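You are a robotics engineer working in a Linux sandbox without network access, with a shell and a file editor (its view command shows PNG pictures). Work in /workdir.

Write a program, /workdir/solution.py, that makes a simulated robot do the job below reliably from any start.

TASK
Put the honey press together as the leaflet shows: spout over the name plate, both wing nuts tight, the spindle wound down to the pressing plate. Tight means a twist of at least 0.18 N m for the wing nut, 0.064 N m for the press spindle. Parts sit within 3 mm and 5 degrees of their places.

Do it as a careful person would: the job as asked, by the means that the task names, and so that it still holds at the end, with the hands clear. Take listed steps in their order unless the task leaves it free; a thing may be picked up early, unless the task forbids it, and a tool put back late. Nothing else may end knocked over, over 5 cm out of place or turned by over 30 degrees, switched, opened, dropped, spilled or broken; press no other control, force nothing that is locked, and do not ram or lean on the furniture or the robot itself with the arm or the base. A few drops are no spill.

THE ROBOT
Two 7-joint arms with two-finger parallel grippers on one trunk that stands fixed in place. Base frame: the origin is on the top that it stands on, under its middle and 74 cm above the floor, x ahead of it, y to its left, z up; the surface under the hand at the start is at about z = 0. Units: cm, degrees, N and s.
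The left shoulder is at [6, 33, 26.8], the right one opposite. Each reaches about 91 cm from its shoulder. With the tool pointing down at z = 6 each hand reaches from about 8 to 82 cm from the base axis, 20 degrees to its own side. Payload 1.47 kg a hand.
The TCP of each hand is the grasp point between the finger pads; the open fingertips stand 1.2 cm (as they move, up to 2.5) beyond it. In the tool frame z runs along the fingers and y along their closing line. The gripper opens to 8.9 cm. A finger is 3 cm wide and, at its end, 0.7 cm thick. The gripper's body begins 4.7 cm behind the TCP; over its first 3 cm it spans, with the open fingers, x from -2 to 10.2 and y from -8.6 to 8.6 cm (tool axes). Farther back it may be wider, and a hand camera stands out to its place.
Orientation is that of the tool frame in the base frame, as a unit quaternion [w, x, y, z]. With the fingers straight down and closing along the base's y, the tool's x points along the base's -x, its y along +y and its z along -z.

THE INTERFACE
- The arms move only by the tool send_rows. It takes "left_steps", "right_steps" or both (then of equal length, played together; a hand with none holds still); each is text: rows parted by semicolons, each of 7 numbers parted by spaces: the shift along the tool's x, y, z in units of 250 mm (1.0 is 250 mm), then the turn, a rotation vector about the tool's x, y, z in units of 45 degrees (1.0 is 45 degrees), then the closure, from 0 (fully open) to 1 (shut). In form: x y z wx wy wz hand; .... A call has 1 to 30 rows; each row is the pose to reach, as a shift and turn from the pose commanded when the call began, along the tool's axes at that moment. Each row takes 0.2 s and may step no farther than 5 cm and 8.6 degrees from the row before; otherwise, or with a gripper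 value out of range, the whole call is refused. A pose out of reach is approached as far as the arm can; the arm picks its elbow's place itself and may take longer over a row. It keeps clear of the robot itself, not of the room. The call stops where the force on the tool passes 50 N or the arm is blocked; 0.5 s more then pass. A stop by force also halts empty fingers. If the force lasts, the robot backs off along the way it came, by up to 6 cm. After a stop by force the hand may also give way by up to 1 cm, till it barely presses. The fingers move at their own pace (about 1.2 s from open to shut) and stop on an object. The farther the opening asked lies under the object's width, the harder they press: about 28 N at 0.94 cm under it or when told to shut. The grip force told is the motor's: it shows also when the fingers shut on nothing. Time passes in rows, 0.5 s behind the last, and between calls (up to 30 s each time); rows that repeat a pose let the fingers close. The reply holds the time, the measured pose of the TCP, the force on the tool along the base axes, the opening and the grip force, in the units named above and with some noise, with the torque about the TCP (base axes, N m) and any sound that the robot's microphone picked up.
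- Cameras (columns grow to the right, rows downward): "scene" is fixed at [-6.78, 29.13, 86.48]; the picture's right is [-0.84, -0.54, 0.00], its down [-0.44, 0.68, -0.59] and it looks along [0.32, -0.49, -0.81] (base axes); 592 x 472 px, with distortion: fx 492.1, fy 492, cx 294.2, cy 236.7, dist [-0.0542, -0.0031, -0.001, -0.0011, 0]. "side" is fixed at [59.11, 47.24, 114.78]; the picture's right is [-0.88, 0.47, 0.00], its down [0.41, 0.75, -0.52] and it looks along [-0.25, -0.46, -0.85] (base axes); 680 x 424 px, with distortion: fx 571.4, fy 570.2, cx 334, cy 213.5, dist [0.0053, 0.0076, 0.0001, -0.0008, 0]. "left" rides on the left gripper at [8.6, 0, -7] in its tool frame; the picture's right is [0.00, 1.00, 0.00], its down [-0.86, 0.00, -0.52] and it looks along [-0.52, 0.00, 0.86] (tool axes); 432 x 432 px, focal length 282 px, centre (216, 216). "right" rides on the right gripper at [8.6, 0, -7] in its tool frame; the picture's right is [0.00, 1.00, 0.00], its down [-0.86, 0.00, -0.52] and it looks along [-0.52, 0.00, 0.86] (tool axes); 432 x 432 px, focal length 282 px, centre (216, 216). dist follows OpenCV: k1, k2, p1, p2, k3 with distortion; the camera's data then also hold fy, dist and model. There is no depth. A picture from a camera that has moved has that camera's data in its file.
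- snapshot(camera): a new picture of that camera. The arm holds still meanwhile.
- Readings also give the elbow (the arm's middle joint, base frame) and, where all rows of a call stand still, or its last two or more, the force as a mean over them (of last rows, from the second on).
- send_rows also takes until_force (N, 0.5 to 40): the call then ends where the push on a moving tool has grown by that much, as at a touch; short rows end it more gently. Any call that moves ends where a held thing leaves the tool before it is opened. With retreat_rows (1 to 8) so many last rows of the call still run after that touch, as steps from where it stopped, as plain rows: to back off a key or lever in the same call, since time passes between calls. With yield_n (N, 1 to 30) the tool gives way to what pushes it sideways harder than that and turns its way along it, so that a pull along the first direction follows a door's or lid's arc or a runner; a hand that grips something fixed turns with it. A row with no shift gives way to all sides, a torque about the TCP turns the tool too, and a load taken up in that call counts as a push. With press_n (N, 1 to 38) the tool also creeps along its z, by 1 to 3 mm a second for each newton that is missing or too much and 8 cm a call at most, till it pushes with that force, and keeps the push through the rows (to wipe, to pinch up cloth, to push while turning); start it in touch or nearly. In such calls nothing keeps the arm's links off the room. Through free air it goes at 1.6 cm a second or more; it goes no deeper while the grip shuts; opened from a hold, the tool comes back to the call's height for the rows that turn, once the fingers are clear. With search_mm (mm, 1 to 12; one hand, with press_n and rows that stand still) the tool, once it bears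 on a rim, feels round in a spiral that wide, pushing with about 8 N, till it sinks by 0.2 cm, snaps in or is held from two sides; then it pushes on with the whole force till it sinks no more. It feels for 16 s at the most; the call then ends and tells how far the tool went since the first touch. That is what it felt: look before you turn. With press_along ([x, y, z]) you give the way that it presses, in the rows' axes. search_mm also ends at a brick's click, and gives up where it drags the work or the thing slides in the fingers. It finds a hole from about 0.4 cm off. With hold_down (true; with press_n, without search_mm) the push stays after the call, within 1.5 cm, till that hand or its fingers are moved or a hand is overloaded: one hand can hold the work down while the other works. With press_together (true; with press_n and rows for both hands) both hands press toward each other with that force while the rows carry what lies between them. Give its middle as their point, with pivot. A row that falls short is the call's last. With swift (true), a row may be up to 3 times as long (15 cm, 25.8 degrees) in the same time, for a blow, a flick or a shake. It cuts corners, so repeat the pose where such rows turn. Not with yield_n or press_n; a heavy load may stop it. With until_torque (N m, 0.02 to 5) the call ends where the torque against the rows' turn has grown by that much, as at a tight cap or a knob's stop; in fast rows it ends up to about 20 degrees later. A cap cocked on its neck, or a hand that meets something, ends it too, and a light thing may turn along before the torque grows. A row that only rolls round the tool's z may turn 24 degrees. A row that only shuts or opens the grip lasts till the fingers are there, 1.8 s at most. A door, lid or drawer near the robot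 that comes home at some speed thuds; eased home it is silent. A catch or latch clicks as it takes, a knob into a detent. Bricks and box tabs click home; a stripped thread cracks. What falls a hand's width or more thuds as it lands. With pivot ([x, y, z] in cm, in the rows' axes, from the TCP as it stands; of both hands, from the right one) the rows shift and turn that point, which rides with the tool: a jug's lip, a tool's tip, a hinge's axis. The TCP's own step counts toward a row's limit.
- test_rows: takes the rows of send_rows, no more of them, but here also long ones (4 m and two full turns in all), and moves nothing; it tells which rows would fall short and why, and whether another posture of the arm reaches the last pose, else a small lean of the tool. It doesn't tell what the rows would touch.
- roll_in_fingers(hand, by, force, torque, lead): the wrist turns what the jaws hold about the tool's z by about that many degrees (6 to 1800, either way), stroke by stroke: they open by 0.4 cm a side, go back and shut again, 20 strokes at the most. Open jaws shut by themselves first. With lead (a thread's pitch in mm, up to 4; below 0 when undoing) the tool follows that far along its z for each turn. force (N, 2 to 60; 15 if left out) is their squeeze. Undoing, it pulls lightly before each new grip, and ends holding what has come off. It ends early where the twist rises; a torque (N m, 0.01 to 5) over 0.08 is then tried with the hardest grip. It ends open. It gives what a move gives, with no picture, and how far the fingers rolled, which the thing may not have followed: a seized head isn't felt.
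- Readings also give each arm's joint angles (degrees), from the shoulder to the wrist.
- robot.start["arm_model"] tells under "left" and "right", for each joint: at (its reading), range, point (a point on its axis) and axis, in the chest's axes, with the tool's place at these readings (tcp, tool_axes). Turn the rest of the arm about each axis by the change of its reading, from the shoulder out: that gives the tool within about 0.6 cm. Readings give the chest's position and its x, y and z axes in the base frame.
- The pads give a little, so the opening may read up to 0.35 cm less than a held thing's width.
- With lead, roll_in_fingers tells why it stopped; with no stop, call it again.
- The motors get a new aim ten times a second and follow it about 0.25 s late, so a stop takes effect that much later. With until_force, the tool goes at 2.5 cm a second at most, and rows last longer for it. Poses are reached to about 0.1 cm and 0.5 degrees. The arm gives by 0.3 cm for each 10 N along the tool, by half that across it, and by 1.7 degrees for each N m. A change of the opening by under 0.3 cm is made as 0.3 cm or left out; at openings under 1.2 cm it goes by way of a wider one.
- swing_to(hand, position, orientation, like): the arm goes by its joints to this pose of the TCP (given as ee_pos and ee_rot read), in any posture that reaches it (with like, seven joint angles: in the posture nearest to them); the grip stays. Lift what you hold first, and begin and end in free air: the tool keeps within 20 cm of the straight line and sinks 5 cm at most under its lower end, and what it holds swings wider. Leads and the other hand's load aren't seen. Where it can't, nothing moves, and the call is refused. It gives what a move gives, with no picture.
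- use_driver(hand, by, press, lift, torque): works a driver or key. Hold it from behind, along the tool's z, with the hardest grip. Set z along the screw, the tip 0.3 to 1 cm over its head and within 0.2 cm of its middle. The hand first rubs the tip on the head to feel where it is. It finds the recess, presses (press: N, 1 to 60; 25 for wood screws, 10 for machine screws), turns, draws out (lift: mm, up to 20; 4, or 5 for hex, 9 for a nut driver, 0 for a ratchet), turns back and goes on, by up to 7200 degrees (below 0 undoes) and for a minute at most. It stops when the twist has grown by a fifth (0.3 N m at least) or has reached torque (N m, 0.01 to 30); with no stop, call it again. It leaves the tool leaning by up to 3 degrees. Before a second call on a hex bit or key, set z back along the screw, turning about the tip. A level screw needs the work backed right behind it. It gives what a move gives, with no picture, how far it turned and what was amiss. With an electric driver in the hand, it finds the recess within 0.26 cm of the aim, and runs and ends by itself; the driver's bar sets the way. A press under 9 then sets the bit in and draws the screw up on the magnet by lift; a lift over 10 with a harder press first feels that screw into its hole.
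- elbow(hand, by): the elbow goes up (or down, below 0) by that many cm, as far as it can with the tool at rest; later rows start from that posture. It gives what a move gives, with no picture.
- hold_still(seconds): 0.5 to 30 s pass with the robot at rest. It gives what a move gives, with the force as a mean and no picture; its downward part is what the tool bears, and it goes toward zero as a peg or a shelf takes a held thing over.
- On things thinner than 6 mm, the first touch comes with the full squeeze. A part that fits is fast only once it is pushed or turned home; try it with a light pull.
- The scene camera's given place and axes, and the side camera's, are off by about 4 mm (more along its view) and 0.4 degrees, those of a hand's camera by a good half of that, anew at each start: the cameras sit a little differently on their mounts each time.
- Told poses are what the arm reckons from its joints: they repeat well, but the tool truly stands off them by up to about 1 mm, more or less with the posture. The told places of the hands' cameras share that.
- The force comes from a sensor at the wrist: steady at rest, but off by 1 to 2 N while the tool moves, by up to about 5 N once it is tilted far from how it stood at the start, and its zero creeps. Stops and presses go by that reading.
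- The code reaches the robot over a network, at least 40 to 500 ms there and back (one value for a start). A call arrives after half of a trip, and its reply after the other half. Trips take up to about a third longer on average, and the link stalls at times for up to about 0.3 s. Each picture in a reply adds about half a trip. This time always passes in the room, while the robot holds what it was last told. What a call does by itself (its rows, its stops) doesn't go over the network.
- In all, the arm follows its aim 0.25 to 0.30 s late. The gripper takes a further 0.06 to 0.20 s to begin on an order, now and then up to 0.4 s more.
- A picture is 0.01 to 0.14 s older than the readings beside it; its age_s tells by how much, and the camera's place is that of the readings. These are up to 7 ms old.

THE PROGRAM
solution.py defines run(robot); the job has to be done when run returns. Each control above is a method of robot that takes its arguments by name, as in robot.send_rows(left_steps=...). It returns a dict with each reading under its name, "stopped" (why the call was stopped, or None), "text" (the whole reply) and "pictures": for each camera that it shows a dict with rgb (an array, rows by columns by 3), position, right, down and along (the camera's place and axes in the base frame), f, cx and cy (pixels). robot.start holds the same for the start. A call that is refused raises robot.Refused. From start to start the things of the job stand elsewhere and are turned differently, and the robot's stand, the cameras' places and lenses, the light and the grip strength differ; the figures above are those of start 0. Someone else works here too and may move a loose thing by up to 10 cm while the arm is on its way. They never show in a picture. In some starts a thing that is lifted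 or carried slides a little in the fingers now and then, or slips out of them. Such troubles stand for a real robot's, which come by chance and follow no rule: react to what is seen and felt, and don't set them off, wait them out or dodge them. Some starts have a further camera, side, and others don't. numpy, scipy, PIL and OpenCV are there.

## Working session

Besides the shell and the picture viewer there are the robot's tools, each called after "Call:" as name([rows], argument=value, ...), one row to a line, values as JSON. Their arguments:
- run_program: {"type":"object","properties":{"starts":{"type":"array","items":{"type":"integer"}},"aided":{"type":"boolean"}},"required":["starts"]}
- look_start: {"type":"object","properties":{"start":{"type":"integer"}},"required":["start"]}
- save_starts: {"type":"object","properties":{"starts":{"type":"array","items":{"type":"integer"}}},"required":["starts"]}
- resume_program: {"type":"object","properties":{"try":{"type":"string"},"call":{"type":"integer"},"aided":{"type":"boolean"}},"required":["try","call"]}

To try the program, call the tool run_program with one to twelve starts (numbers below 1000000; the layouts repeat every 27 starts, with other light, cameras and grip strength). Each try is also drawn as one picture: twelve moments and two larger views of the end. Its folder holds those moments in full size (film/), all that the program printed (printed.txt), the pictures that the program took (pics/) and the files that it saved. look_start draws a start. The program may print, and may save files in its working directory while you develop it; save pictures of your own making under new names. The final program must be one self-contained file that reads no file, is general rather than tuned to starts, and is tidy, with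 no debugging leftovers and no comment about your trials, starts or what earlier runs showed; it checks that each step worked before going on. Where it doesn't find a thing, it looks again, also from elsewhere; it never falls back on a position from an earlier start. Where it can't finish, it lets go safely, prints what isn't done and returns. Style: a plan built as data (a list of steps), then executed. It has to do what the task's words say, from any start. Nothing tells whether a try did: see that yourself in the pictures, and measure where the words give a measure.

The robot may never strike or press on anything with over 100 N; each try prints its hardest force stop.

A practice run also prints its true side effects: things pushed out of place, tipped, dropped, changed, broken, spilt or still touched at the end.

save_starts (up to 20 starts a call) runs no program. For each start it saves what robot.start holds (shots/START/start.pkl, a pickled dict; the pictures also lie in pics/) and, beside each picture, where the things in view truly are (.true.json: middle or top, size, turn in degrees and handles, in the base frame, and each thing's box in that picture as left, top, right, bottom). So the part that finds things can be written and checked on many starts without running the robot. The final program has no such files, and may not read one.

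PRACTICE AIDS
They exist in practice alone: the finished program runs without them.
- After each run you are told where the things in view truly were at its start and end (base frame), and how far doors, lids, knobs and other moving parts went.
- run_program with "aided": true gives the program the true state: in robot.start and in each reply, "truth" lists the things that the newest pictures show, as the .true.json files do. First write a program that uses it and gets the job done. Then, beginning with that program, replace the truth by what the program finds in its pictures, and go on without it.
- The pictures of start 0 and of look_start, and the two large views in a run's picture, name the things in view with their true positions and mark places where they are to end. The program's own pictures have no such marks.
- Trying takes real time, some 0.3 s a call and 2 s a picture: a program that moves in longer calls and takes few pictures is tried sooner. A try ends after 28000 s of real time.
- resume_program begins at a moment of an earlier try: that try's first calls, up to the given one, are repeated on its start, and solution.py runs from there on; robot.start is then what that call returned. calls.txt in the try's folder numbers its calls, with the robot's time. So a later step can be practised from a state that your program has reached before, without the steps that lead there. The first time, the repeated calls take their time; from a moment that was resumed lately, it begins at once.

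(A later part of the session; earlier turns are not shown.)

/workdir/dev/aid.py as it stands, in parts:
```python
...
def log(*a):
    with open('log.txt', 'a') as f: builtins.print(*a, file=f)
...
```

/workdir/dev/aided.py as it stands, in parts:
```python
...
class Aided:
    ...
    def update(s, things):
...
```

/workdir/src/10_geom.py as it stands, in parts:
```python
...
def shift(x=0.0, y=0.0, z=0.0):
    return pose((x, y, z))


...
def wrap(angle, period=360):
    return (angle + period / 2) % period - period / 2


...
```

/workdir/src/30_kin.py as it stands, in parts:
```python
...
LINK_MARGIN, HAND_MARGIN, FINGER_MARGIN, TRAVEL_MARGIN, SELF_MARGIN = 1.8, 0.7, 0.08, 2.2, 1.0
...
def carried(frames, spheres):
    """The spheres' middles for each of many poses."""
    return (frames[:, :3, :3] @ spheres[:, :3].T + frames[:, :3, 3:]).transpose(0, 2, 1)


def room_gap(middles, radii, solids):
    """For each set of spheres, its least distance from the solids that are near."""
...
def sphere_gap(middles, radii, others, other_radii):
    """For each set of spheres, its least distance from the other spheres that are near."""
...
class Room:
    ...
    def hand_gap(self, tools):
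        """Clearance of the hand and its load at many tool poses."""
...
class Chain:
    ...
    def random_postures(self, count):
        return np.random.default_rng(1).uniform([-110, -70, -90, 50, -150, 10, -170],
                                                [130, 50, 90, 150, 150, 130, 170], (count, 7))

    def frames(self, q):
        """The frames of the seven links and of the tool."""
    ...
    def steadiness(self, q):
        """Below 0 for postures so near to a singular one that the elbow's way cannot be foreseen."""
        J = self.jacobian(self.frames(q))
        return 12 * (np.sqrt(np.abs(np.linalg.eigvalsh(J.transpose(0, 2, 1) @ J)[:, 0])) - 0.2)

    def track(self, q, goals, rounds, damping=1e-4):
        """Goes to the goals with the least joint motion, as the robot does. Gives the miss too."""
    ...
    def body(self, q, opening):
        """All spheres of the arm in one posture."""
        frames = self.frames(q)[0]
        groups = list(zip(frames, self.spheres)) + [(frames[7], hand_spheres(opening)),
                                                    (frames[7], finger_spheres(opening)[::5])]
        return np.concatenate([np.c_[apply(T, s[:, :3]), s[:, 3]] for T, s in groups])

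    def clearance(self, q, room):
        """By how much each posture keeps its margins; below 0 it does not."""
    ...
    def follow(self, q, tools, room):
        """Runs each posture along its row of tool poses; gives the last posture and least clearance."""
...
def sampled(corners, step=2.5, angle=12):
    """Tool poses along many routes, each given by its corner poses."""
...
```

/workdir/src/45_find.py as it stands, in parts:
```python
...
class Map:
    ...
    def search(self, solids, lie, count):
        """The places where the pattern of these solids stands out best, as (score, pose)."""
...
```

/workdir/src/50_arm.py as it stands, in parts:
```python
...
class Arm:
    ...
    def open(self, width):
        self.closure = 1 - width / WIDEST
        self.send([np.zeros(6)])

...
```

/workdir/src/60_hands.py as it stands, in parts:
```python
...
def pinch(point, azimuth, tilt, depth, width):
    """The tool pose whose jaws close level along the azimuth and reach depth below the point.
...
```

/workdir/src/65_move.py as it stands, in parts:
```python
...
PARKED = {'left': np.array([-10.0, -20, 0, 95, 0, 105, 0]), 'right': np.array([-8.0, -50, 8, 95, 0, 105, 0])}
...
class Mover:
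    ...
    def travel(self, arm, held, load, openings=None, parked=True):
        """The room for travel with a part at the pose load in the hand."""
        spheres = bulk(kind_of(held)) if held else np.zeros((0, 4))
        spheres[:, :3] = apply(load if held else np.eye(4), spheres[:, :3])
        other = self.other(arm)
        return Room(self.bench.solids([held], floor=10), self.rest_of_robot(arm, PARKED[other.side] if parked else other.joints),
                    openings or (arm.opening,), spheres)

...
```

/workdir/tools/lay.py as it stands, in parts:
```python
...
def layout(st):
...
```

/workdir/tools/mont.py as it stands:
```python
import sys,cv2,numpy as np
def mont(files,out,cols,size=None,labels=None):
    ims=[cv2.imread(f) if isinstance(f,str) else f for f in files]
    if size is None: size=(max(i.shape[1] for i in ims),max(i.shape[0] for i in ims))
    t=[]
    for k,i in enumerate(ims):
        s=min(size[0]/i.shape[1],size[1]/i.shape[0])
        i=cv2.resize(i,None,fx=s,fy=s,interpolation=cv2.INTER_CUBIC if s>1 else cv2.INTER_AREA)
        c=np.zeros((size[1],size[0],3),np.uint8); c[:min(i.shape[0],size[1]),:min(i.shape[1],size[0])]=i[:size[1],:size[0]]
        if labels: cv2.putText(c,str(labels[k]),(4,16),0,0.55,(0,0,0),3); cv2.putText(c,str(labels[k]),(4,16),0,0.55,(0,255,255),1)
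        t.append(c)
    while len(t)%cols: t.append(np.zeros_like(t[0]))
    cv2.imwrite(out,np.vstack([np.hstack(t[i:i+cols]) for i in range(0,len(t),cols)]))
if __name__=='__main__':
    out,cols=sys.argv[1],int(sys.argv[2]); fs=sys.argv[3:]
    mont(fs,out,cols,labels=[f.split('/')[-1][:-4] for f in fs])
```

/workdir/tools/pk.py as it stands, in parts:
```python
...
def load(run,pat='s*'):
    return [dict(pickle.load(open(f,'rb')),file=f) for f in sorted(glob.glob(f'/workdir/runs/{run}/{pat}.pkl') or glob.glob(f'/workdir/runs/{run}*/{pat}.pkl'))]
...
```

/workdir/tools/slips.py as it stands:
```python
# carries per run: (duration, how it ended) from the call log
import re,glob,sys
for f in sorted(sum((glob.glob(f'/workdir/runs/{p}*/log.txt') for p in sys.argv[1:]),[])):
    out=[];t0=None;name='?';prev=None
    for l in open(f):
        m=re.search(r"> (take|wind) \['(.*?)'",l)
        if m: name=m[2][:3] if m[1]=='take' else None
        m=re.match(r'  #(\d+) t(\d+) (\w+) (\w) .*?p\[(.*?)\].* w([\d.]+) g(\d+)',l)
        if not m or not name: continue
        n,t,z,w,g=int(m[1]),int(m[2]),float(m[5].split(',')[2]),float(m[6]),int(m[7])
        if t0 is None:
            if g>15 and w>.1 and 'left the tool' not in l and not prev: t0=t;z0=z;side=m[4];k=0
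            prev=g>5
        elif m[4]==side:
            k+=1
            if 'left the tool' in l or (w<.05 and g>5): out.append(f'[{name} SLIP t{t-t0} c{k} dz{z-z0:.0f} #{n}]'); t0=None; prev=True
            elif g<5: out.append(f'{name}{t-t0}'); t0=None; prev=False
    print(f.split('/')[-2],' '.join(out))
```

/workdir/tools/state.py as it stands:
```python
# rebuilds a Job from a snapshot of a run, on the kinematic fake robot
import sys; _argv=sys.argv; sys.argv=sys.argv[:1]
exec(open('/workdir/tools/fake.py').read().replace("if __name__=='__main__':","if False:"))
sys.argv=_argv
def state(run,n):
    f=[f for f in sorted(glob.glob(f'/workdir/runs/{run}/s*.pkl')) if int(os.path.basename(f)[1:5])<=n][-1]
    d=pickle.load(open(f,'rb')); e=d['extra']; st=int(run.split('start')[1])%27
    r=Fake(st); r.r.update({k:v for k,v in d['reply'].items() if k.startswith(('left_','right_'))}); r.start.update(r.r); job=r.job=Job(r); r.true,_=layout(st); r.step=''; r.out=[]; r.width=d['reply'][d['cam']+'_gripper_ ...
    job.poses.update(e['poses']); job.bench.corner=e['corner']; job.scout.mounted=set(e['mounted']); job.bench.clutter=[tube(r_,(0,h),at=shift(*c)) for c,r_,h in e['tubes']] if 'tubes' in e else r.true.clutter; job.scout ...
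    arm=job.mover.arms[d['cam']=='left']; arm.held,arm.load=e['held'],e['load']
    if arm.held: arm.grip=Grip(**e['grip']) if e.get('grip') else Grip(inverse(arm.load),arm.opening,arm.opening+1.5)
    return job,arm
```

```bash
cd /workdir; cat > tools/takes.py <<'E'
# statistics of the takes of small parts
import re,glob,sys,collections
S=collections.defaultdict(list)
for f in sorted(sum((glob.glob(f'/workdir/runs/{p}*/log.txt') for p in sys.argv[1:]),[])):
    L=open(f).read().split('\n'); st=f.split('/')[-2]
    insp=None; ers=[]
    for i,l in enumerate(L):
        if 'inspected' in l: insp=l; ers=[]
        if '    errand' in l and 'none' not in l: ers.append(l)
        m=re.search(r"> run_errand \['(nut|spindle)",l)
        if m and ers:
            e=ers[-1] if len(ers)==1 else ers[-2]
            ln=float(re.search(r' l([\d.]+)',insp)[1]); r=re.search(r' r(-?\d+)',insp); r=abs(int(r[1])) if r else 0
            g=re.search(r'(spot|seat) (\w)\w+ tilt (-?\d+) w([\d.]+)',e); to=re.search(r'to .* l([\d.]+)',e)
            res='ok'
            for k in L[i+1:]:
                if k.startswith('!'): res='slip' if 'left the' in k else 'close' if 'close on' in k else k[4:30]; break
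                if 'inspected' in k:
                    ln2=float(re.search(r' l([\d.]+)',k)[1])
                    if to and float(to[1])<45 and ln2>10: res='notup'
                    break
            S[(m[1],'up' if ln<30 else 'rolled' if r>8 else 'lean%d'%(round(ln,-1)),g[1],'w'+g[4],'t%d'%round(int(g[3]),-1),'to%d'%round(float(to[1]),-1) if to else '')].append(res+('L' if g[2]=='l' else '')+('' if res=='ok' else st[9:]))
for k in sorted(S): print(*k,dict(collections.Counter(S[k])))
E
python3 tools/takes.py 021; n=$(grep -n "inspected spindle" runs/021_start4/log.txt | sed -n 2p | cut -d: -f1); tail -n +$n runs/021_start4/log.txt | grep -E "errand|inspected|in hand|below|!|search|press_n|until_force" | cut -c1-200 | sed 's/sups \[\([0-9.]*\)[^]]*\]/sup \1/' | head -64
```

```text
nut lean110 spot w4.0 t0 to110 {'ok': 2}
nut lean90 spot w1.2 t30 to90 {'ok': 1}
nut lean90 spot w1.3 t30 to90 {'ok': 1}
nut lean90 spot w1.5 t0 to90 {'close5': 1}
nut lean90 spot w2.2 t40 to90 {'take: something is in the 10': 1, 'close10': 1}
nut lean90 spot w3.9 t20 to90 {'ok': 1}
nut lean90 spot w3.9 t30 to90 {'ok': 2}
nut lean90 spot w4.0 t0 to30 {'ok': 1}
nut lean90 spot w4.0 t0 to90 {'ok': 1, 'okL': 1}
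nut lean90 spot w4.0 t10 to30 {'ok': 2}
nut lean90 spot w4.0 t20 to20 {'okL': 1, 'ok': 1}
nut lean90 spot w4.0 t20 to30 {'slip17': 1}
nut lean90 spot w4.0 t30 to10 {'ok': 1}
nut lean90 spot w4.0 t30 to30 {'ok': 1}
nut lean90 spot w4.0 t50 to10 {'ok': 1}
nut lean90 spot w4.0 t50 to30 {'ok': 1}
nut rolled spot w1.6 t0 to70 {'ok': 1}
nut rolled spot w2.2 t30 to90 {'ok': 1}
nut rolled spot w2.6 t0 to90 {'ok': 1}
nut rolled spot w3.4 t20 to90 {'ok': 2}
nut rolled spot w4.0 t10 to30 {'slip13': 1, 'ok': 5, 'okL': 2}
nut rolled spot w4.0 t10 to90 {'ok': 2, 'closeL18': 1}
nut rolled spot w4.0 t20 to30 {'closeL18': 3}
nut up seat w1.8 t0  {'ok': 16, 'slip9': 1}
nut up seat w1.8 t20  {'ok': 1}
nut up seat w1.8 t30  {'ok': 1}
nut up seat w4.0 t20  {'ok': 1}
spindle lean70 seat w4.7 t0  {'put_on: the spindle does n4': 1}
spindle lean70 seat w4.7 t40  {'ok': 1}
spindle rolled seat w4.7 t0  {'slip18': 1}
spindle rolled seat w4.7 t20  {'ok': 1}
spindle rolled seat w4.7 t30  {'ok': 1}
spindle rolled seat w4.7 t40  {'ok': 1}
spindle rolled spot w1.1 t20 to70 {'ok': 1}
spindle rolled spot w4.7 t0 to70 {'ok': 1}
spindle rolled spot w4.8 t20 to70 {'ok': 1}
spindle up seat w4.6 t0  {'ok': 4}
    inspected spindle [ 49.82 -14.14   0.46] h-170.0 l74.4 r33 sup 0.48 n185 err[ 0.23 -8.87  0.05] dh6.0
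    errand spindle 10 seat none
    errand spindle 10 spot none
    errand spindle 1188 spot right tilt 15 w4.8 q [ 62.  10. -25. 103. -11.  70. 101.] lift 2 to [40.83  6.5   0.38] h-170.0 l74.4 r33
    errand spindle 10 seat right tilt 0 w4.7 q [ 71.  25. -23.  85.  10.  72. 138.]
>> run_errand ['spindle']
  #871 t1412 send_rows r {'until_force': 6} p[49.51, -5.47, 8.76] F[-0.3, -0.3, 0.2] T[0.06, -0.02, 0.06] w5.96 g0    
  #874 t1414 send_rows r {'until_force': 6} p[49.61, -5.42, 8.88] F[-0.5, -0.4, 0.0] T[0.07, -0.04, 0.06] w5.96 g0    
  #876 t1418 send_rows r {'until_force': 6} p[49.54, -5.45, 4.56] F[-1.9, 0.1, 2.1] T[0.07, -0.09, 0.06] w5.96 g0    
  #881 t1426 send_rows r {'until_force': 6} p[40.49, 15.17, 5.3] F[-0.3, -0.4, -0.9] T[0.07, -0.01, 0.04] w5.16 g27    
  #882 t1429 send_rows r {'until_force': 3} p[40.51, 15.18, 4.44] F[-0.2, -0.7, 0.5] T[0.09, 0.02, 0.04] w5.16 g28  STOP stopped in row 11 (right hand): the force on the tool changed by as much as  q[
    inspected spindle [40.86  6.57  0.44] h179.0 l73.9 r-5 sup 0.49 n202 err[ 0.27 -8.87  0.03] dh-5.0
    errand spindle 10 seat right tilt 0 w4.7 q [ 57.  23.  -4.  85.   2.  72. 142.]
>> run_errand ['spindle']
  #903 t1465 send_rows r {'until_force': 6} p[40.82, 14.56, 8.28] F[-0.6, 0.0, 0.5] T[0.0, -0.05, 0.02] w6.43 g0    
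  #906 t1467 send_rows r {'until_force': 6} p[40.78, 14.46, 8.16] F[-0.7, 0.1, 0.5] T[-0.04, -0.04, 0.0] w6.43 g0    
  #908 t1471 send_rows r {'until_force': 6} p[40.84, 14.54, 2.95] F[-0.3, -0.1, 0.6] T[0.01, -0.02, 0.01] w6.43 g0    
    in hand spindle [40.76  6.51 20.6 ] h177.9 l72.8 r-5 sup 0.34 n181 d [-0.08  0.25  0.08  1.01  0.47  0.73] err[ 0.09 -8.83 -0.31] dh-5.1
    in hand spindle [ 32.79 -10.55  20.38] h-90.7 l2.0 sup 0.36 n189 d [-0.09  0.45  0.17  2.93  0.5   1.52] err[-0.26  0.   -0.22] dh-20.7
    below bar [ 32.94 -10.58  13.5 ] h89.8 l0.0 sup 0.00 n0 d[0. 0. 0. 0. 0. 0.] err[-0.06 -0.08  0.  ] dh-0.2
  #918 t1486 send_rows r {'until_force': 6} p[33.28, -10.53, 26.03] F[0.5, 1.6, 2.2] T[-0.04, -0.34, 0.22] w4.84 g28    
    in hand spindle [ 32.87 -10.59  16.41] h-93.2 l0.8 sup 0.39 n184 d [-0.14  0.51  0.19  3.75  0.66  4.56] err[ 0.05  0.06 -0.21] dh-24.2
    below bar [ 32.93 -10.62  13.49] h89.4 l0.2 sup 0.62 n139 d[ 0.    0.04 -0.02  0.    0.01 -0.11] err[-0.07 -0.12 -0.01] dh-0.6
    in hand spindle [ 32.91 -10.66  16.35] h-91.4 l0.9 sup 0.39 n191 d [-0.16  0.54  0.22  4.32  0.92  5.53] err[ 0.08  0.1  -0.27] dh-24.4
    below bar [ 32.94 -10.62  13.49] h89.4 l0.2 sup 0.61 n140 d[ 0.01  0.05 -0.02 -0.    0.01 -0.11] err[-0.06 -0.12 -0.01] dh-0.6
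  #927 t1496 send_rows r {'until_force': 4} p[33.14, -10.53, 24.25] F[0.5, 1.4, 3.6] T[-0.01, -0.32, 0.19] w4.84 g27  STOP stopped in row 15 (right hand): the force on the tool changed by as much as  
  #928 t1499 send_rows r {'press_n': 7.0, 'press_along': [0.9374314467546879, 0.0039054727611772394, 0.34814800001999735]} p[33.13, -10.76, 24.25] F[-0.9, 2.4, 3.5] T[-0.23, -0.21, 0.11] w4.84 g27    
  #930 t1503 send_rows r {'until_force': 4} p[33.11, -10.77, 24.97] F[-0.4, 1.5, 1.3] T[-0.29, -0.23, 0.14] w4.84 g27    
  #931 t1504 send_rows r {'until_force': 8} p[33.09, -10.77, 25.0] F[-0.3, 1.6, 1.6] T[-0.31, -0.24, 0.15] w4.84 g28    
    in hand spindle [ 32.92 -10.54  16.35] h-91.0 l0.5 sup 0.39 n192 d [-0.17  0.6   0.24  4.95  0.92  6.02] err[ 0.16  0.15 -0.28] dh-25.0
    below bar [ 32.96 -10.59  13.49] h89.4 l0.2 sup 0.62 n144 d[ 0.01  0.04 -0.02 -0.01  0.   -0.11] err[-0.04 -0.09 -0.01] dh-0.6
  #938 t1513 send_rows r {'until_force': 4} p[33.1, -10.55, 24.25] F[0.3, 1.2, 3.3] T[0.0, -0.3, 0.16] w4.84 g27  STOP stopped in row 15 (right hand): the force on the tool changed by as much as  q[20
  #939 t1516 send_rows r {'press_n': 6.9, 'press_along': [0.9315891829597205, 0.006514553705052398, 0.3634544741538682]} p[33.05, -10.6, 24.24] F[-0.6, 2.7, 6.4] T[-0.12, -0.33, 0.05] w4.84 g27    
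  #941 t1520 send_rows r {'until_force': 4} p[33.03, -10.6, 24.94] F[-0.8, 1.4, 1.5] T[-0.31, -0.27, 0.09] w4.84 g27    
  #942 t1521 send_rows r {'until_force': 8} p[33.0, -10.6, 25.02] F[-0.7, 1.3, 1.4] T[-0.29, -0.26, 0.09] w4.84 g27    
    in hand spindle [ 33.11 -10.52  16.36] h-90.8 l1.0 sup 0.37 n194 d [-0.13  0.48  0.24  4.06  0.68  6.22] err[ 0.41  0.21 -0.27] dh-25.8
    below bar [ 32.93 -10.6   13.48] h89.4 l0.2 sup 0.62 n146 d[ 0.01  0.04 -0.02 -0.01  0.01 -0.14] err[-0.07 -0.1  -0.02] dh-0.6
  #949 t1530 send_rows r {'until_force': 4} p[33.11, -10.54, 24.24] F[0.5, 1.5, 3.8] T[0.0, -0.36, 0.2] w4.84 g27  STOP stopped in row 15 (right hand): the force on the tool changed by as much as  q[1
  #950 t1533 send_rows r {'press_n': 7.3, 'press_along': [0.9373116878176909, 0.0020079959479722687, 0.34848639547710447]} p[33.12, -10.7, 24.24] F[-1.2, 3.4, 6.2] T[-0.09, -0.2, 0.09] w4.84 g28    
  #952 t1537 send_rows r {'until_force': 4} p[33.09, -10.7, 24.9] F[-0.4, 1.3, 1.4] T[-0.28, -0.23, 0.11] w4.84 g27    
  #953 t1538 send_rows r {'until_force': 8} p[33.09, -10.71, 24.99] F[-0.4, 1.3, 1.5] T[-0.29, -0.25, 0.1] w4.84 g27    
!!! put_on: the spindle does not go into its place
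!! run_errand: the spindle does not go into its place
  #959 t1555 send_rows r {'until_force': 6} p[36.99, 15.17, 3.93] F[-0.2, -0.3, -0.4] T[0.06, 0.01, 0.02] w4.84 g27    
  #960 t1558 send_rows r {'until_force': 3} p[37.03, 15.21, 3.02] F[-0.3, -0.3, 0.7] T[0.06, -0.01, 0.03] w4.84 g28  STOP stopped in row 12 (right hand): the force on the tool changed by as much as  q
    inspected spindle [44.12 10.82  0.39] h-105.5 l74.9 r41 sup 0.49 n215 err[ 7.84 -4.16 -0.02] dh9.5
    errand spindle 10 seat right tilt 40 w4.7 q [-61. -38. 118.  93.  -7.  68.  94.]
>> run_errand ['spindle']
  #1017 t1648 send_rows r {'until_force': 6} p[36.58, 15.09, 8.52] F[0.3, -1.5, -0.9] T[0.16, -0.01, 0.17] w6.43 g0    
  #1020 t1650 send_rows r {'until_force': 6} p[36.61, 15.13, 8.39] F[0.2, -1.4, -1.0] T[0.15, -0.04, 0.17] w6.43 g0    
  #1022 t1654 send_rows r {'until_force': 6} p[36.53, 15.24, 3.04] F[0.1, -1.7, -1.0] T[0.18, -0.03, 0.19] w6.43 g0    
    in hand spindle [44.25 10.97 20.99] h-104.8 l74.3 r41 sup 0.5 n174 d [-0.09 -0.08 -0.04  0.93 -0.92  0.14] err[ 7.88 -4.01 -0.02] dh10.2
    in hand spindle [ 32.95 -10.47  20.4 ] h-0.1 l2.4 sup 0.42 n164 d [-0.17 -0.18 -0.06 -0.84  0.75  0.11] err[0.09 0.1  0.1 ] dh27.9
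    below bar [ 32.97 -10.62  13.53] h89.7 l0.1 sup 0.62 n164 d[ 0.    0.   -0.    0.    0.    0.02] err[-0.03 -0.12  0.03] dh-0.3
  #1032 t1669 send_rows r {'until_force': 6} p[33.24, -10.24, 26.46] F[0.7, 0.1, 0.6] T[0.08, 0.04, -0.02] w4.84 g27    
    in hand spindle [ 32.9  -10.54  16.48] h-0.7 l0.6 sup 0.46 n168 d [-0.14 -0.22 -0.07 -1.    0.25  0.51] err[-0.06  0.03  0.08] dh27.3
    below bar [ 32.97 -10.6   13.56] h89.8 l0.1 sup 0.61 n206 d[-0.01  0.01 -0.01 -0.    0.    0.04] err[-0.03 -0.1   0.06] dh-0.2
  #1037 t1676 send_rows r {'until_force': 4} p[33.2, -10.31, 24.48] F[-0.7, -2.0, 2.4] T[0.07, 0.1, -0.02] w4.84 g27  STOP stopped in row 17 (right hand): the force on the tool changed by as much as  
  #1038 t1679 send_rows r {'press_n': 5.6, 'press_along': [0.5860461114762495, -0.006186344624612705, 0.8102540862987073]} p[33.3, -10.54, 24.36] F[-3.3, 0.7, 4.2] T[-0.35, -0.1, 0.07] w4.84 g27    
  #1040 t1681 send_rows r {'until_force': 4} p[33.29, -10.54, 24.36] F[-0.4, 1.1, 1.6] T[-0.12, -0.07, 0.08] w4.84 g27  STOP stopped in row 4 (right hand): the force on the tool changed by as much as 
    inspected spindle [ 32.91 -10.55  15.2 ] h-43.5 l0.4 sup 0.47 n127 err[-0.09 -0.05 -0.1 ] dh28.5
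  #1058 t1706 send_rows r {'until_force': 6} p[32.92, -10.63, 27.44] F[0.1, -0.2, 0.4] T[0.03, 0.05, 0.02] w6.43 g0    
  #1068 t1717 send_rows r {'until_force': 6} p[32.94, -10.53, 24.93] F[0.1, -0.3, 0.7] T[0.05, 0.04, 0.02] w6.43 g0    
    inspected spindle [ 32.97 -10.55  12.23] h123.1 l0.5 sup 0.50 n100 err[-0.03 -0.05 -0.07] dh-29.9
```

```bash
cd /workdir; export OMP_NUM_THREADS=1; cat > tmp/t.py <<'E'
exec(open('/workdir/tools/state.py').read())
np.set_printoptions(precision=1,suppress=True,linewidth=170)
job,arm=state('021_start10',1000)
print({n:T[:3,3] for n,T in job.poses.items()})
R,L=job.mover.arms
name='nut 2'
for P in ([-8,-50,8,95,0,105,0],[-8,-50,8,60,0,60,0],[-8,-60,8,70,0,20,0],[-30,-60,20,70,0,40,0],[20,-60,0,70,0,40,0],[0,-20,0,50,0,30,0]):
    PARKED['right']=np.array(P,float)
    room=job.mover.travel(R,None,None)
    print(P,'tool',R.chain.frames(PARKED['right'])[0,7,:3,3],'elbow',R.chain.frames(PARKED['right'])[0,3,:3,3],'clear',R.chain.clearance(PARKED['right'][None],room),'steady',R.chain.steadiness(PARKED['right'][None]), 'ymin %.1f'%(R.chain.body(PARKED['right'],8.8)@[0,1,0,-1]).min())
    for a in (L,R)[:1+(P[3]==95)]:
      room=job.mover.room(a,(3.2,),[name]); out=[]
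      for tilt in (0,15,-15,30):
        row=''
        for az in range(0,360,15):
            G=pinch((16,-28,1),az,tilt,0.8,2.2)
            if room.hand_gap(G[None])[0]<0: row+='h'; continue
            q,miss=a.chain.track(a.chain.random_postures(100),np.tile(G,(100,1,1)),25,1e-2); q=wrap(q); c=a.chain.clearance(q,room)
            ok=(c>0)&(miss<.1)
            if not ok.any(): row+='.'; continue
            _,g=a.chain.follow(q[ok],np.tile(sampled([[G,shift(z=19)@G]]),(ok.sum(),1,1,1)),room)
            row+='#' if g.max()>=0 else 'o'
        out.append(row)
      print('  ',a.side,*out)
E
python3 tmp/t.py
```

```text
{'frame': array([ 27.9, -25.5,   0. ]), 'basket': array([ 28. , -25.6,   2.2]), 'pan': array([ 28. , -25.6,   1.8]), 'plate': array([ 28.1, -25.5,   7.4]), 'bar': array([ 27.9, -25.5,  13.5]), 'nut 1': array([ 27.9, -33.3,  15.1]), 'leaflet': array([ 55.9, -29.4,   0. ]), 'rest': array([ 41. , -23.3,   0. ]), 'spindle': array([ 41. , -23.2,   0.8]), 'nut 2': array([ 16. , -28.8,   0.9])}
[-8, -50, 8, 95, 0, 105, 0] tool [ 24.9 -30.2  61.5] elbow [-12.8 -29.6  49.6] clear [7.2] steady [3.2] ymin -41.4
   left hhhh.hhhhhhhhhhh.hhhhhhh hhhhohhhhhhhhhhhhhhhhhhh hhhhhhhhhhhhhhhhhhhhhh.. hhhhhhhhhhhhhhhhhhhhhhhh
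   right ....o...........ohhhhh.o ....ohhhh...h......h.... h...............hhhhhh#o ..hhhhhhhhhhh...........
[-8, -50, 8, 60, 0, 60, 0] tool [  6.6 -25.2  99.9] elbow [-12.8 -29.6  49.6] clear [3.1] steady [0.5] ymin -41.4
   left hhhh.hhhhhhhhhhh.hhhhhhh hhhhohhhhhhhhhhhhhhhhhhh hhhhhhhhhhhhhhhhhhhhhh.. hhhhhhhhhhhhhhhhhhhhhhhh
[-8, -60, 8, 70, 0, 20, 0] tool [-11.6 -22.2 105.7] elbow [-16.5 -29.1  46. ] clear [4.4] steady [1.8] ymin -40.8
   left hhhh.hhhhhhhhhhh.hhhhhhh hhhhohhhhhhhhhhhhhhhhhhh hhhhhhhhhhhhhhhhhhhhhh.. hhhhhhhhhhhhhhhhhhhhhhhh
[-30, -60, 20, 70, 0, 40, 0] tool [ 5.8 -8.9 99.6] elbow [-12.9 -20.   45.7] clear [-4.5] steady [1.3] ymin -39.6
   left hhhhhhhhhhhhhhhhhhhhhhhh hhhh.hhhhhhhhhhhhhhhhhhh hhhhhhhhhhhhhhhhhhhhhh.h hhhhhhhhhhhhhhhhhhhhhhhh
[20, -60, 0, 70, 0, 40, 0] tool [ -3.8 -36.6 102.8] elbow [-15.4 -40.8  46. ] clear [4.4] steady [1.3] ymin -54.2
   left hhhh.hhhhhhhhhhh.hhhhhh. hhhhohhhhhhhhhhhhhhhhhhh hhhhhhhhhhhhhhhhhhhhhhoo hhhhhhhhhhhhhhhhhhhhhhhh
[0, -20, 0, 50, 0, 30, 0] tool [ 28.9 -33.  108.6] elbow [  0.9 -33.   56.1] clear [1.9] steady [0.3] ymin -44.8
   left hhhh.hhhhhhhhhhh.hhhhhhh hhhhohhhhhhhhhhhhhhhhhhh hhhhhhhhhhhhhhhhhhhhhho. hhhhhhhhhhhhhhhhhhhhhhhh
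```

```bash
cd /workdir; export OMP_NUM_THREADS=1; cat > tmp/t.py <<'E'
exec(open('/workdir/tools/state.py').read())
np.set_printoptions(precision=1,suppress=True,linewidth=170)
job,arm=state('021_start10',1000)
R,L=job.mover.arms
name='nut 2'
print(R.chain.limits)
def parts(ch,q,room):
    frames = ch.frames(q); links = [(carried(frames[:, k], s), s[:, 3]) for k, s in enumerate(ch.spheres)]
    links.append((carried(frames[:, 7], room.hand), room.hand[:, 3]))
    def group(*which): return np.concatenate([links[k][0] for k in which], 1), np.concatenate([links[k][1] for k in which])
    arm, radii = group(1, 2, 3, 4, 5)
    return np.array([room.hand_gap(frames[:, 7]), room_gap(arm, radii + LINK_MARGIN, room.solids),sphere_gap(arm, radii + SELF_MARGIN, room.robot[:, :3], room.robot[:, 3]),
                sphere_gap(*group(3, 4, 5, 6), ch.column[:, :3], ch.column[:, 3] + SELF_MARGIN), sphere_gap(*group(4, 5, 6), *group(0, 1)) - SELF_MARGIN, sphere_gap(*group(6), *group(2, 3)) - SELF_MARGIN,
                np.minimum(q - ch.limits[0] - 8, ch.limits[1] - 8 - q).min(1) / 8,ch.steadiness(q)]).T
for built in (1,0):
  if not built:
    b,_=layout(10); job.poses.update({n:b.poses[n] for n in ('pan','basket','plate','bar','nut 1')})
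  for a in (R,L):
      room=job.mover.room(a,(4.2,),[name]); out=[]
      for tilt in (0,15,-15,25,-30,35,50,60):
        row=''
        for az in range(0,360,15):
            G=pinch((16,-28,1),az,tilt,0.8,2.2)
            if room.hand_gap(G[None])[0]<0: row+='h'; continue
            q,miss=a.chain.track(a.chain.random_postures(100),np.tile(G,(100,1,1)),25,1e-2); q=wrap(q); c=a.chain.clearance(q,room)
            ok=(c>0)&(miss<.1)
            if not ok.any():
                k=np.argmax(c-100*miss); row+='HRBCSWJ'[parts(a.chain,q[k:k+1],room)[0,:7].argmin()] if c[k]>-2 else '.'; continue
            _,g=a.chain.follow(q[ok],np.tile(sampled([[G,shift(z=19)@G]]),(ok.sum(),1,1,1)),room)
            row+='#' if g.max()>=0 else 'o'
        print(built,a.side,tilt,row,sep='\t')
E
python3 tmp/t.py;  grep -B8 "! take:" runs/021_start10/log.txt | grep "^  #\|errand" | cut -c1-260
```

```text
[[-175. -116. -175.   -3. -175.  -95. -175.]
 [ 175.  118.  175.  181.  175.  178.  175.]]
1	right	0	hh.CCC.....Chh.CChhhhhSo
1	right	15	ChhCohhhh.CChh.....h....
1	right	-15	hh..........ChhChhhhhh#o
1	right	25	.hhhhhhhhhChhCC.........
1	right	-30	hhC..........hhhhhhhhhhh
1	right	35	..hhhhhhhhhhhhC.........
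1	right	50	.hhhhhhhhhhhhhC.........
1	right	60	.hhhhhhhhhhhhhC.........
1	left	0	hhhhhhhhhhhhhhhhhhhhhhhh
1	left	15	hhhhohhhhhhhhhhhhhhhhhhh
1	left	-15	hhhhhhhhhhhhhhhhhhhhhhBB
1	left	25	hhhhhhhhhhhhhhhhhhhhhhhh
1	left	-30	hhhhhhhhhhhhhhhhhhhhhhhh
1	left	35	hhhhhhhhhhhhhhhhhhhhhhhh
1	left	50	hhhhhhhhhhhhhhhhhhhhhhhh
1	left	60	hhhhhhhhhhhhhhhhhhhhhhhh
0	right	0	CC.CCC.....CCC.CCSCCCCSo
0	right	15	C.CCoC....CCoC..........
0	right	-15	oC..........C.CChhoooo#o
0	right	25	..CooCCCCCCooCC.........
0	right	-30	oCC...........Cohh###hoo
0	right	35	..CRhhhoRR#oooC.........
0	right	50	hhohhhhhhhh##oC.........
0	right	60	hhhhhhhhhhh#o#C.........
0	left	0	hhhhhhhhhhhhhhhhh.hhhhhh
0	left	15	hhhhohhhhhhhhhhhhhhhhhhh
0	left	-15	hhhhhhhhhhhhhhhhhhooooBB
0	left	25	hhhoohhhhhhoBhhhhhhhhhhh
0	left	-30	ohhhhhhhhhhhhhhRhhooohoo
0	left	35	hhhRhhhoRRoooohhhhhhhhhh
0	left	50	hhRhhhhhhhhooohhhhhhhhhh
0	left	60	hhhhhhhhhhhooohhhhhhhhhh
  #665 t1020 send_rows r  p[18.83, -28.78, 22.51] F[1.0, 0.9, -0.8] T[-0.12, 0.16, 0.0] w2.95 g0    
  #666 t1023 swing_to r  p[42.24, -13.86, 39.48] F[0.5, 0.3, -0.6] T[0.05, -0.1, -0.05] w2.95 g0 dq 0.7   q[23.7, -48.5, 11.2, 156.2, 89.6, 7.6, -3.4]
  #667 t1025 swing_to r  p[15.8, -28.3, 23.41] F[0.6, 0.2, -0.4] T[-0.03, 0.07, -0.08] w2.95 g0 dq 2.7   q[46.7, -16.2, 12.7, 147.0, 167.0, -80.1, -23.4]
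  #668 t1026 send_rows r  p[15.8, -28.33, 23.38] F[0.7, 0.3, -0.3] T[-0.04, 0.08, -0.09] w2.95 g0    
  #669 t1027 hold_still r {'seconds': 0.5} p[15.8, -28.33, 23.39] F[0.6, 0.3, -0.2] T[-0.03, 0.06, -0.07] w2.95 g0    
  #671 t1033 send_rows r {'until_force': 6} p[15.83, -28.34, 10.93] F[0.6, 0.2, -0.4] T[-0.04, 0.06, -0.07] w2.95 g0   right hand out of reach, approached as far as the arm can: row 14 (row 14: the arm would meet the robot's body; short by 1.2 cm and 0.0 degre
  #775 t1192 send_rows r {'until_force': 6} p[16.04, -26.32, 5.82] F[0.6, 0.2, 0.2] T[0.02, 0.06, -0.07] w3.05 g0    
  #776 t1193 hold_still r {'seconds': 0.5} p[16.04, -26.32, 5.84] F[0.7, 0.2, 0.2] T[0.03, 0.08, -0.09] w3.05 g0    
  #778 t1194 send_rows r {'until_force': 6} p[16.01, -26.2, 5.81] F[0.8, 0.2, 0.0] T[0.0, 0.09, -0.09] w3.05 g0    
  #779 t1195 send_rows r  p[16.0, -26.2, 5.81] F[0.8, 0.2, 0.1] T[0.01, 0.09, -0.09] w3.05 g0    
  #780 t1196 send_rows r {'until_force': 6} p[15.98, -26.2, 3.41] F[0.7, 0.5, 0.2] T[-0.02, 0.07, -0.08] w3.05 g0    
  #781 t1198 send_rows r  p[16.0, -26.2, 3.42] F[0.1, 0.2, 0.8] T[0.01, 0.06, -0.05] w1.51 g28    
  #782 t1199 hold_still r {'seconds': 0.5} p[16.0, -26.2, 3.42] F[0.2, 0.2, 1.0] T[0.01, 0.05, -0.05] w1.51 g29    
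```

```bash
cd /workdir; cat dev/ex10.py; ls runs | grep 015; for d in runs/015*; do echo $d; grep -ci "slip" $d/log.txt; done; grep -ih "slip" runs/015*/log.txt | cut -c1-200 | head -20; python3 tools/slips.py 014 016 017 021 | cut -c1-250
```

```text
def _run(robot):
    job = Job(robot); job.prepare(); arm = job.mover.arms[0]
    def T_of(name):
        r = robot.snapshot(camera=arm.side)
        for t in r['truth']:
            if NAMES.get(t['name']) == name: return t
    robot.quiet = True
    log('NOISE')
    job.mover.look(arm, np.array([30., 0, 0]), {35: 0}, {0: 0}, around(0))
    for row in [(0,0,0)]*4+[(.05,0,0)]*6+[(0,0,0)]*2+[(0,.3,0),(0,-.3,0)]*4+[(0,0,2),(0,0,-2)]*4+[(0,0,0)]*2:
        arm.send([np.r_[row,0,0,0]]); a = arm.tool; arm.rest(); log('N', row, a[:3,3], arm.tool[:3,3])
    for name, tilt in (('pan', 0), ('plate', 0), ('pan', 15), ('basket', 0), ('bar', 0)):
        for k in range(4):
            try:
                t = T_of(name)
                if t and t['tilt'] > 10: log('TOPPLED', name, t); break
                if t: job.poses[name] = true_pose(t)
                grips = [g for g in upright_grips(name) if abs(180 - lean(g.at) - tilt) < 1]
                here = [(job.poses[name], 0)]
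                arm, routes = job.choose(name, grips, lambda load: job.ways_down(here, load))
                grip = routes[0].choice; arm.open(grip.opening); job.mover.start(arm, routes)
                job.poses[name] = true_pose(T_of(name))
                arm.move(job.above(name, grip)); job.lower(arm, job.poses[name] @ grip.at); job.clasp(arm, name, grip)
                low = arm.tool; out = []
                def note(tag):
                    t = T_of(name); out.append('%s w%.2f g%.0f %s y%.0f t%.0f' % (tag, arm.opening, arm.reading('grasp_force'), np.array(t['centre']) - arm.tool[:3, 3], t['yaw'], t['tilt']))
                note('grip'); t0 = robot.last['time']
                for dz in (2, 6, 2):
                    r = arm.glide(shift(z=dz) @ low, 2); note('z%d' % dz)
                    if r['stopped']: out.append('STOP@%.1f' % (arm.tool[2, 3] - low[2, 3])); break
                else:
                    arm.feel(low, 0.5, 3)
                log('LIFT', name, tilt, 't%.0f' % t0, ' | '.join(out))
                arm.open(grip.opening); job.mover.rise(arm)
            except Setback as e:
                log('LIFT', name, 'setback', e); arm.open(5); job.mover.rise(arm)
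015_start1
015_start11
015_start2
015_start28
015_start38
015_start8
runs/015_start1
0
runs/015_start11
0
runs/015_start2
0
runs/015_start28
0
runs/015_start38
0
runs/015_start8
0
014_start1 pan26 [bas SLIP t4 c2 dz21 #200]
014_start11 [pan SLIP t2 c2 dz11 #115] [pan SLIP t3 c2 dz8 #168] pan39 bas43 pla41 bar32
014_start2 pan36 bas23 pla31 bar31 nut36 nut4 nut11 nut12 nut11 nut12 nut11 nut10 nut12 nut8 nut11 nut8 nut11 nut27 nut33 nut4 nut11 nut10 nut11 nut9 nut8 nut11 nut11 nut10 nut10 nut11 nut10 nut26 spi30 spi31 spi31 spi32 spi30
014_start8 nut23 [pan SLIP t5 c2 dz20 #141] [pan SLIP t139 c75 dz21 #279] pan28 bas27 pla38 bar25 nut49 nut5 nut12 nut12 nut9 nut8 nut11 nut11 nut12 nut10 nut9 nut10 nut9 nut30 nut38 nut10 nut9 nut12 nut12 nut10 nut10 nut10 nut11 nut11 nut12 nut11 nu
016_start1 pan26 bas25 pla25 bar24
016_start11 pan28 [bas SLIP t3 c2 dz14 #182] bas27 [pla SLIP t6 c4 dz21 #303] pla24 bar21
016_start2 pan27 bas25 pla31 bar25
016_start8 pan27 bas26 pla29 bar27
017_start1 pan24 bas25 pla43 bar25 nut24 nut10 nut11 nut11 nut9 nut10 nut12 nut26 nut8 nut11 nut24 nut9 nut11 nut22 nut30 nut10 nut11 nut10 nut11 nut11 nut10 nut10 nut10 nut12 nut11 nut10 nut10 nut22 spi62 spi11 spi9 spi9 spi9 spi8 spi9 spi8 spi8 spi
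017_start11 pan24 pan24 bas25 [pla SLIP t4 c2 dz21 #301] pla25 [bar SLIP t3 c2 dz9 #417] bar25 nut116 nut26 nut7 nut11 nut11 nut12 nut11 nut12 nut11 nut13 nut10 nut11 nut11 nut11 nut22 nut27 nut22 nut19 [nut SLIP t11 c6 dz12 #996] nut5 nut20 [nut SLI
017_start12 
017_start16 pan28 bas28 pla29 [bar SLIP t2 c2 dz8 #292] bar37 nut21 nut20 nut21 nut22 [nut SLIP t18 c7 dz7 #612] nut22 [nut SLIP t3 c2 dz10 #712] nut20 nut22 nut23 nut21 nut21 nut20 nut20 nut23
017_start8 pan29 bas29 pla28 bar28 nut25 nut30 nut11 nut12 nut10 nut10 nut11 nut12 nut11 nut9 nut9 nut11 nut11 nut11 nut21 nut34 nut12 nut12 nut13 nut12 nut11 nut10 nut11 nut9 nut12 nut9 nut8 nut10 nut26 spi31 spi11 spi8 spi9 spi9 spi8 spi9 spi9 spi8
021_start10 pan27 bas24 pla26 bar22 nut10 nut25 nut11 nut11 nut11 nut10 nut10 nut11 nut11 nut8 nut11 nut12 nut8 nut26 nut4
021_start13 nut18 pan25 bas27 [pla SLIP t3 c2 dz10 #270] pla30 bar22 nut9 [nut SLIP t2 c2 dz2 #487] nut12 nut28 nut11 nut10 nut10 nut8 nut11 nut12 nut10 nut12 nut9 nut8 nut11 nut22 nut8
021_start14 pan28 bas27 pla31 [bar SLIP t3 c2 dz12 #297] bar4
021_start15 pan29 bas27 pla28 bar26 nut10 nut29 nut13 nut11 nut11 nut11 nut11 nut10 nut9 nut11 nut10 nut12 nut13 nut28 nut10 nut18 nut10 nut11 nut28 nut11 nut12 nut12 nut10 nut9 nut12 nut11 nut8 nut11 nut11 nut12 nut10 nut23 spi29 spi12 spi8 spi8 spi
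021_start17 pan28 bas31 pla28 bar27 [nut SLIP t5 c3 dz3 #350] nut31 nut8 nut13 nut13 nut8 nut30 nut11 nut11 nut13 nut12 nut12 nut12 nut9 nut33 nut10 nut12 nut29 nut13 nut10 nut9 nut12 nut12 nut9 nut11 nut14 nut12 nut8 nut10 nut35 spi39 spi13 spi9 spi
021_start18 pan35 [bas SLIP t4 c2 dz11 #187] bas35 pla34 bar33 nut11 nut8 nut11 nut8 nut9 nut12 nut8 nut12 nut11 nut11 nut34 nut15 nut9 nut12 nut13 nut13 nut11 nut10 nut9 nut10 nut12 nut13 nut12 nut29 nut12 nut32 nut10 nut13 nut11 nut11 nut10 nut13 n
021_start19 pan30 bas34 pla34 bar28 nut33 nut11 nut12 nut12 nut11 nut12 nut13 nut12 nut14 nut8 nut10 nut10 nut10 nut26 nut13 nut28 nut17 nut11 nut12 nut9 nut11 nut12 nut11 nut10 nut12 nut12 nut11 nut30 spi36 spi13 spi9 spi8 spi8 spi9 spi10 spi9 spi12
021_start3 pan42 pan39 bas35 pla48 bar29 nut20 nut34 nut14 nut12 nut14 nut34 nut10 nut13 nut10 nut13 nut12 nut13 nut13 nut38 nut12 nut33 nut11 nut13 nut11 nut9 nut13 nut14 nut36 nut14 nut10 nut12 nut13 nut11 nut33 spi35 spi15 spi10 spi9 spi9 spi10 sp
021_start4 pan28 bas24 pla29 bar26 nut10 nut29 nut8 nut12 nut11 nut8 nut11 nut11 nut11 nut11 nut9 nut11 nut10 nut11 nut24 nut12 nut10 nut25 nut9 nut9 nut11 nut8 nut9 nut8 nut11 nut10 nut11 nut11 nut11 nut11 nut24 spi10 spi87 spi27 spi11 spi9 spi8 spi
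021_start5 [pan SLIP t4 c2 dz20 #128] [pan SLIP t3 c2 dz9 #192] pan31 bas29 pla29 bar28 nut5 nut29 nut13 nut12 nut10 nut12 nut11 nut11 nut12 nut10 nut12 nut11 nut8 nut32 nut14 nut13 nut33 nut12 nut12 nut11 nut9 nut12 nut13 nut9 nut11 nut9 nut11 nut12
021_start7 pan31 bas24 pla29 bar24 nut12 nut27 nut12 nut11 nut8 nut12 nut11 nut12 nut10 nut11 nut11 nut11 nut10 nut31 nut26 nut7 nut11 nut11 nut10 nut11 nut11 nut10 nut11 nut11 nut10 nut9 nut10 nut27 spi10 spi29 spi10 spi8 spi8 spi8 spi8 spi8 spi8 sp
021_start9 pan28 bas28 pla27 bar24 nut11 [nut SLIP t3 c2 dz10 #371] nut10 nut11 nut30 nut13 nut12 nut12 nut12 nut11 nut8 nut10 nut27 nut10 nut12 nut10 nut28 nut11 nut10
```

```bash
cd /workdir; ls runs/014_start1 | tr '\n' ' ' | cut -c1-1500; cat tools/show.py tools/pk.py
```

```text
calls.txt film film.png log.txt pics printed.txt s0009_survey.pkl s0014_survey.pkl s0019_survey.pkl s0024_survey.pkl s0029_survey.pkl s0034_survey.pkl s0039_calibrate.pkl s0044_calibrate.pkl s0049_calibrate.pkl s0054_calibrate.pkl s0059_name_plate.pkl s0065_inspect.pkl s0071_inspect.pkl s0082_survey.pkl s0087_survey.pkl s0092_survey.pkl s0097_survey.pkl s0102_survey.pkl s0107_survey.pkl s0112_inspect.pkl s0118_inspect.pkl s0124_inspect.pkl s0130_inspect.pkl s0136_inspect.pkl s0142_inspect.pkl s0148_take.pkl s0151_take.pkl s0162_take.pkl s0166_line_up.pkl s0171_line_up.pkl s0179_check.pkl s0185_check.pkl s0191_take.pkl s0194_take.pkl s0210_survey.pkl s0215_survey.pkl s0220_survey.pkl s0225_survey.pkl s0230_survey.pkl s0235_survey.pkl s0245_survey.pkl s0251_survey.pkl s0256_survey.pkl s0261_survey.pkl s0266_survey.pkl s0271_survey.pkl s0281_survey.pkl s0287_survey.pkl s0292_survey.pkl s0297_survey.pkl s0302_survey.pkl s0307_survey.pkl s0317_survey.pkl s0323_survey.pkl s0328_survey.pkl s0333_survey.pkl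 s0338_survey.pkl s0343_survey.pkl solution.py 
exec(open('/workdir/tools/dv.py').read())
def show(run,ns,out='tmp/m.png',size=432,cols=3,over=True):
    ims=[]
    for n in ns:
        v=views(run,'s%04d*'%n)[0]; e=v.d['extra']; v.arm.mount=e['mount']; items=[]
        if over:
            if e['held']: items.append((SHAPES[kind_of(e['held'])],v.tool@e['load']))
            items+=[(SHAPES[kind_of(k)],T) for k,T in e['poses'].items() if k!=e['held'] and k!='leaflet']
        im=overlay(v,items,size,crop=False); cv2.putText(im,str(n),(5,20),0,.6,(255,255,255),2); ims.append(im)
    while len(ims)%cols: ims.append(0*ims[0])
    cv2.imwrite(out,np.vstack([np.hstack(ims[i:i+cols]) for i in range(0,len(ims),cols)]))
if __name__=='__main__':
    show(sys.argv[1],[int(a) for a in sys.argv[2:] if a!='-'],over='-' not in sys.argv)
import pickle,glob,cv2,numpy as np,sys
sys.path.insert(0,'/workdir/tools')
from mont import mont
def load(run,pat='s*'):
    return [dict(pickle.load(open(f,'rb')),file=f) for f in sorted(glob.glob(f'/workdir/runs/{run}/{pat}.pkl') or glob.glob(f'/workdir/runs/{run}*/{pat}.pkl'))]
def bgr(d): return np.ascontiguousarray(np.asarray(d['pic']['rgb'])[...,::-1])
```

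```bash
cd /workdir; cat tools/dv.py; python3 tools/show.py 014_start1 210 215 225 230 245 261 -; python3 - <<'E'
import pickle
d=pickle.load(open('/workdir/runs/014_start1/s0215_survey.pkl','rb'))
print([t for t in d['reply']['truth'] if 'basket' in t['name']])
E
```

```text
import glob,json,sys,os
os.chdir('/workdir'); sys.path.insert(0,'/workdir/tools')
exec(''.join(open(f).read() for f in sorted(glob.glob('/workdir/src/*.py')))+open('/workdir/dev/aid.py').read())
from pk import load,bgr
from mont import mont
class FakeArm:
    def __init__(s,side): s.side=side; s.mount=np.zeros(6); s.opening=8.88
def views(run,pat='s*'):
    arms={n:FakeArm(n) for n in('left','right')}; V=[]
    for d in load(run,pat):
        if d['cam'] in arms:
            a=arms[d['cam']]; a.opening=d['reply'].get(d['cam']+'_gripper_width',8.88)
            v=View(d['pic'],a); v.tag=d['tag']; v.d=d; v.n=int(os.path.basename(d['file'])[1:].split('_')[0]); V.append(v)
    return V
def overlay(v,items,size=600,pad=12,crop=True):
    px=[v.outline(s,inverse(v.camera)@T,step=3)[1] for s,T in items]
    A=np.concatenate(px) if px else []
    if crop and len(A): c=(A.min(0)+A.max(0))/2; h=(A.max(0)-A.min(0)).max()/2+pad
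    else: c=v.middle; h=216
    k=size/(2*h); M=np.array([[k,0,size/2-k*c[0]],[0,k,size/2-k*c[1]]])
    im=cv2.warpAffine(np.uint8(v.rgb[...,::-1]),M,(size,size),flags=cv2.INTER_CUBIC)
    for j,P in enumerate(px):
        for p in P@M[:,:2].T+M[:,2]: cv2.circle(im,(int(p[0]*16),int(p[1]*16)),14,[(255,0,0),(255,0,255),(0,255,0)][j%3],-1,cv2.LINE_AA,4)
    return im
def truth(st):
    th={}
    for f in glob.glob(f'shots/{st}/pics/*.true.json'):
        for t in json.load(open(f))['things']: th[(t['name'],tuple(t['centre']))]=t
    return list(th.values())
RUNS=sorted(os.path.basename(r) for r in glob.glob('runs/01[23]_*'))
[{'name': 'comb basket', 'centre': [31.1, -43.7, 4.3], 'size': [8.6, 8.6, 8.0], 'yaw': 24.0, 'tilt': 90, 'foot_top_z': [-1.1, 9.7]}]
```

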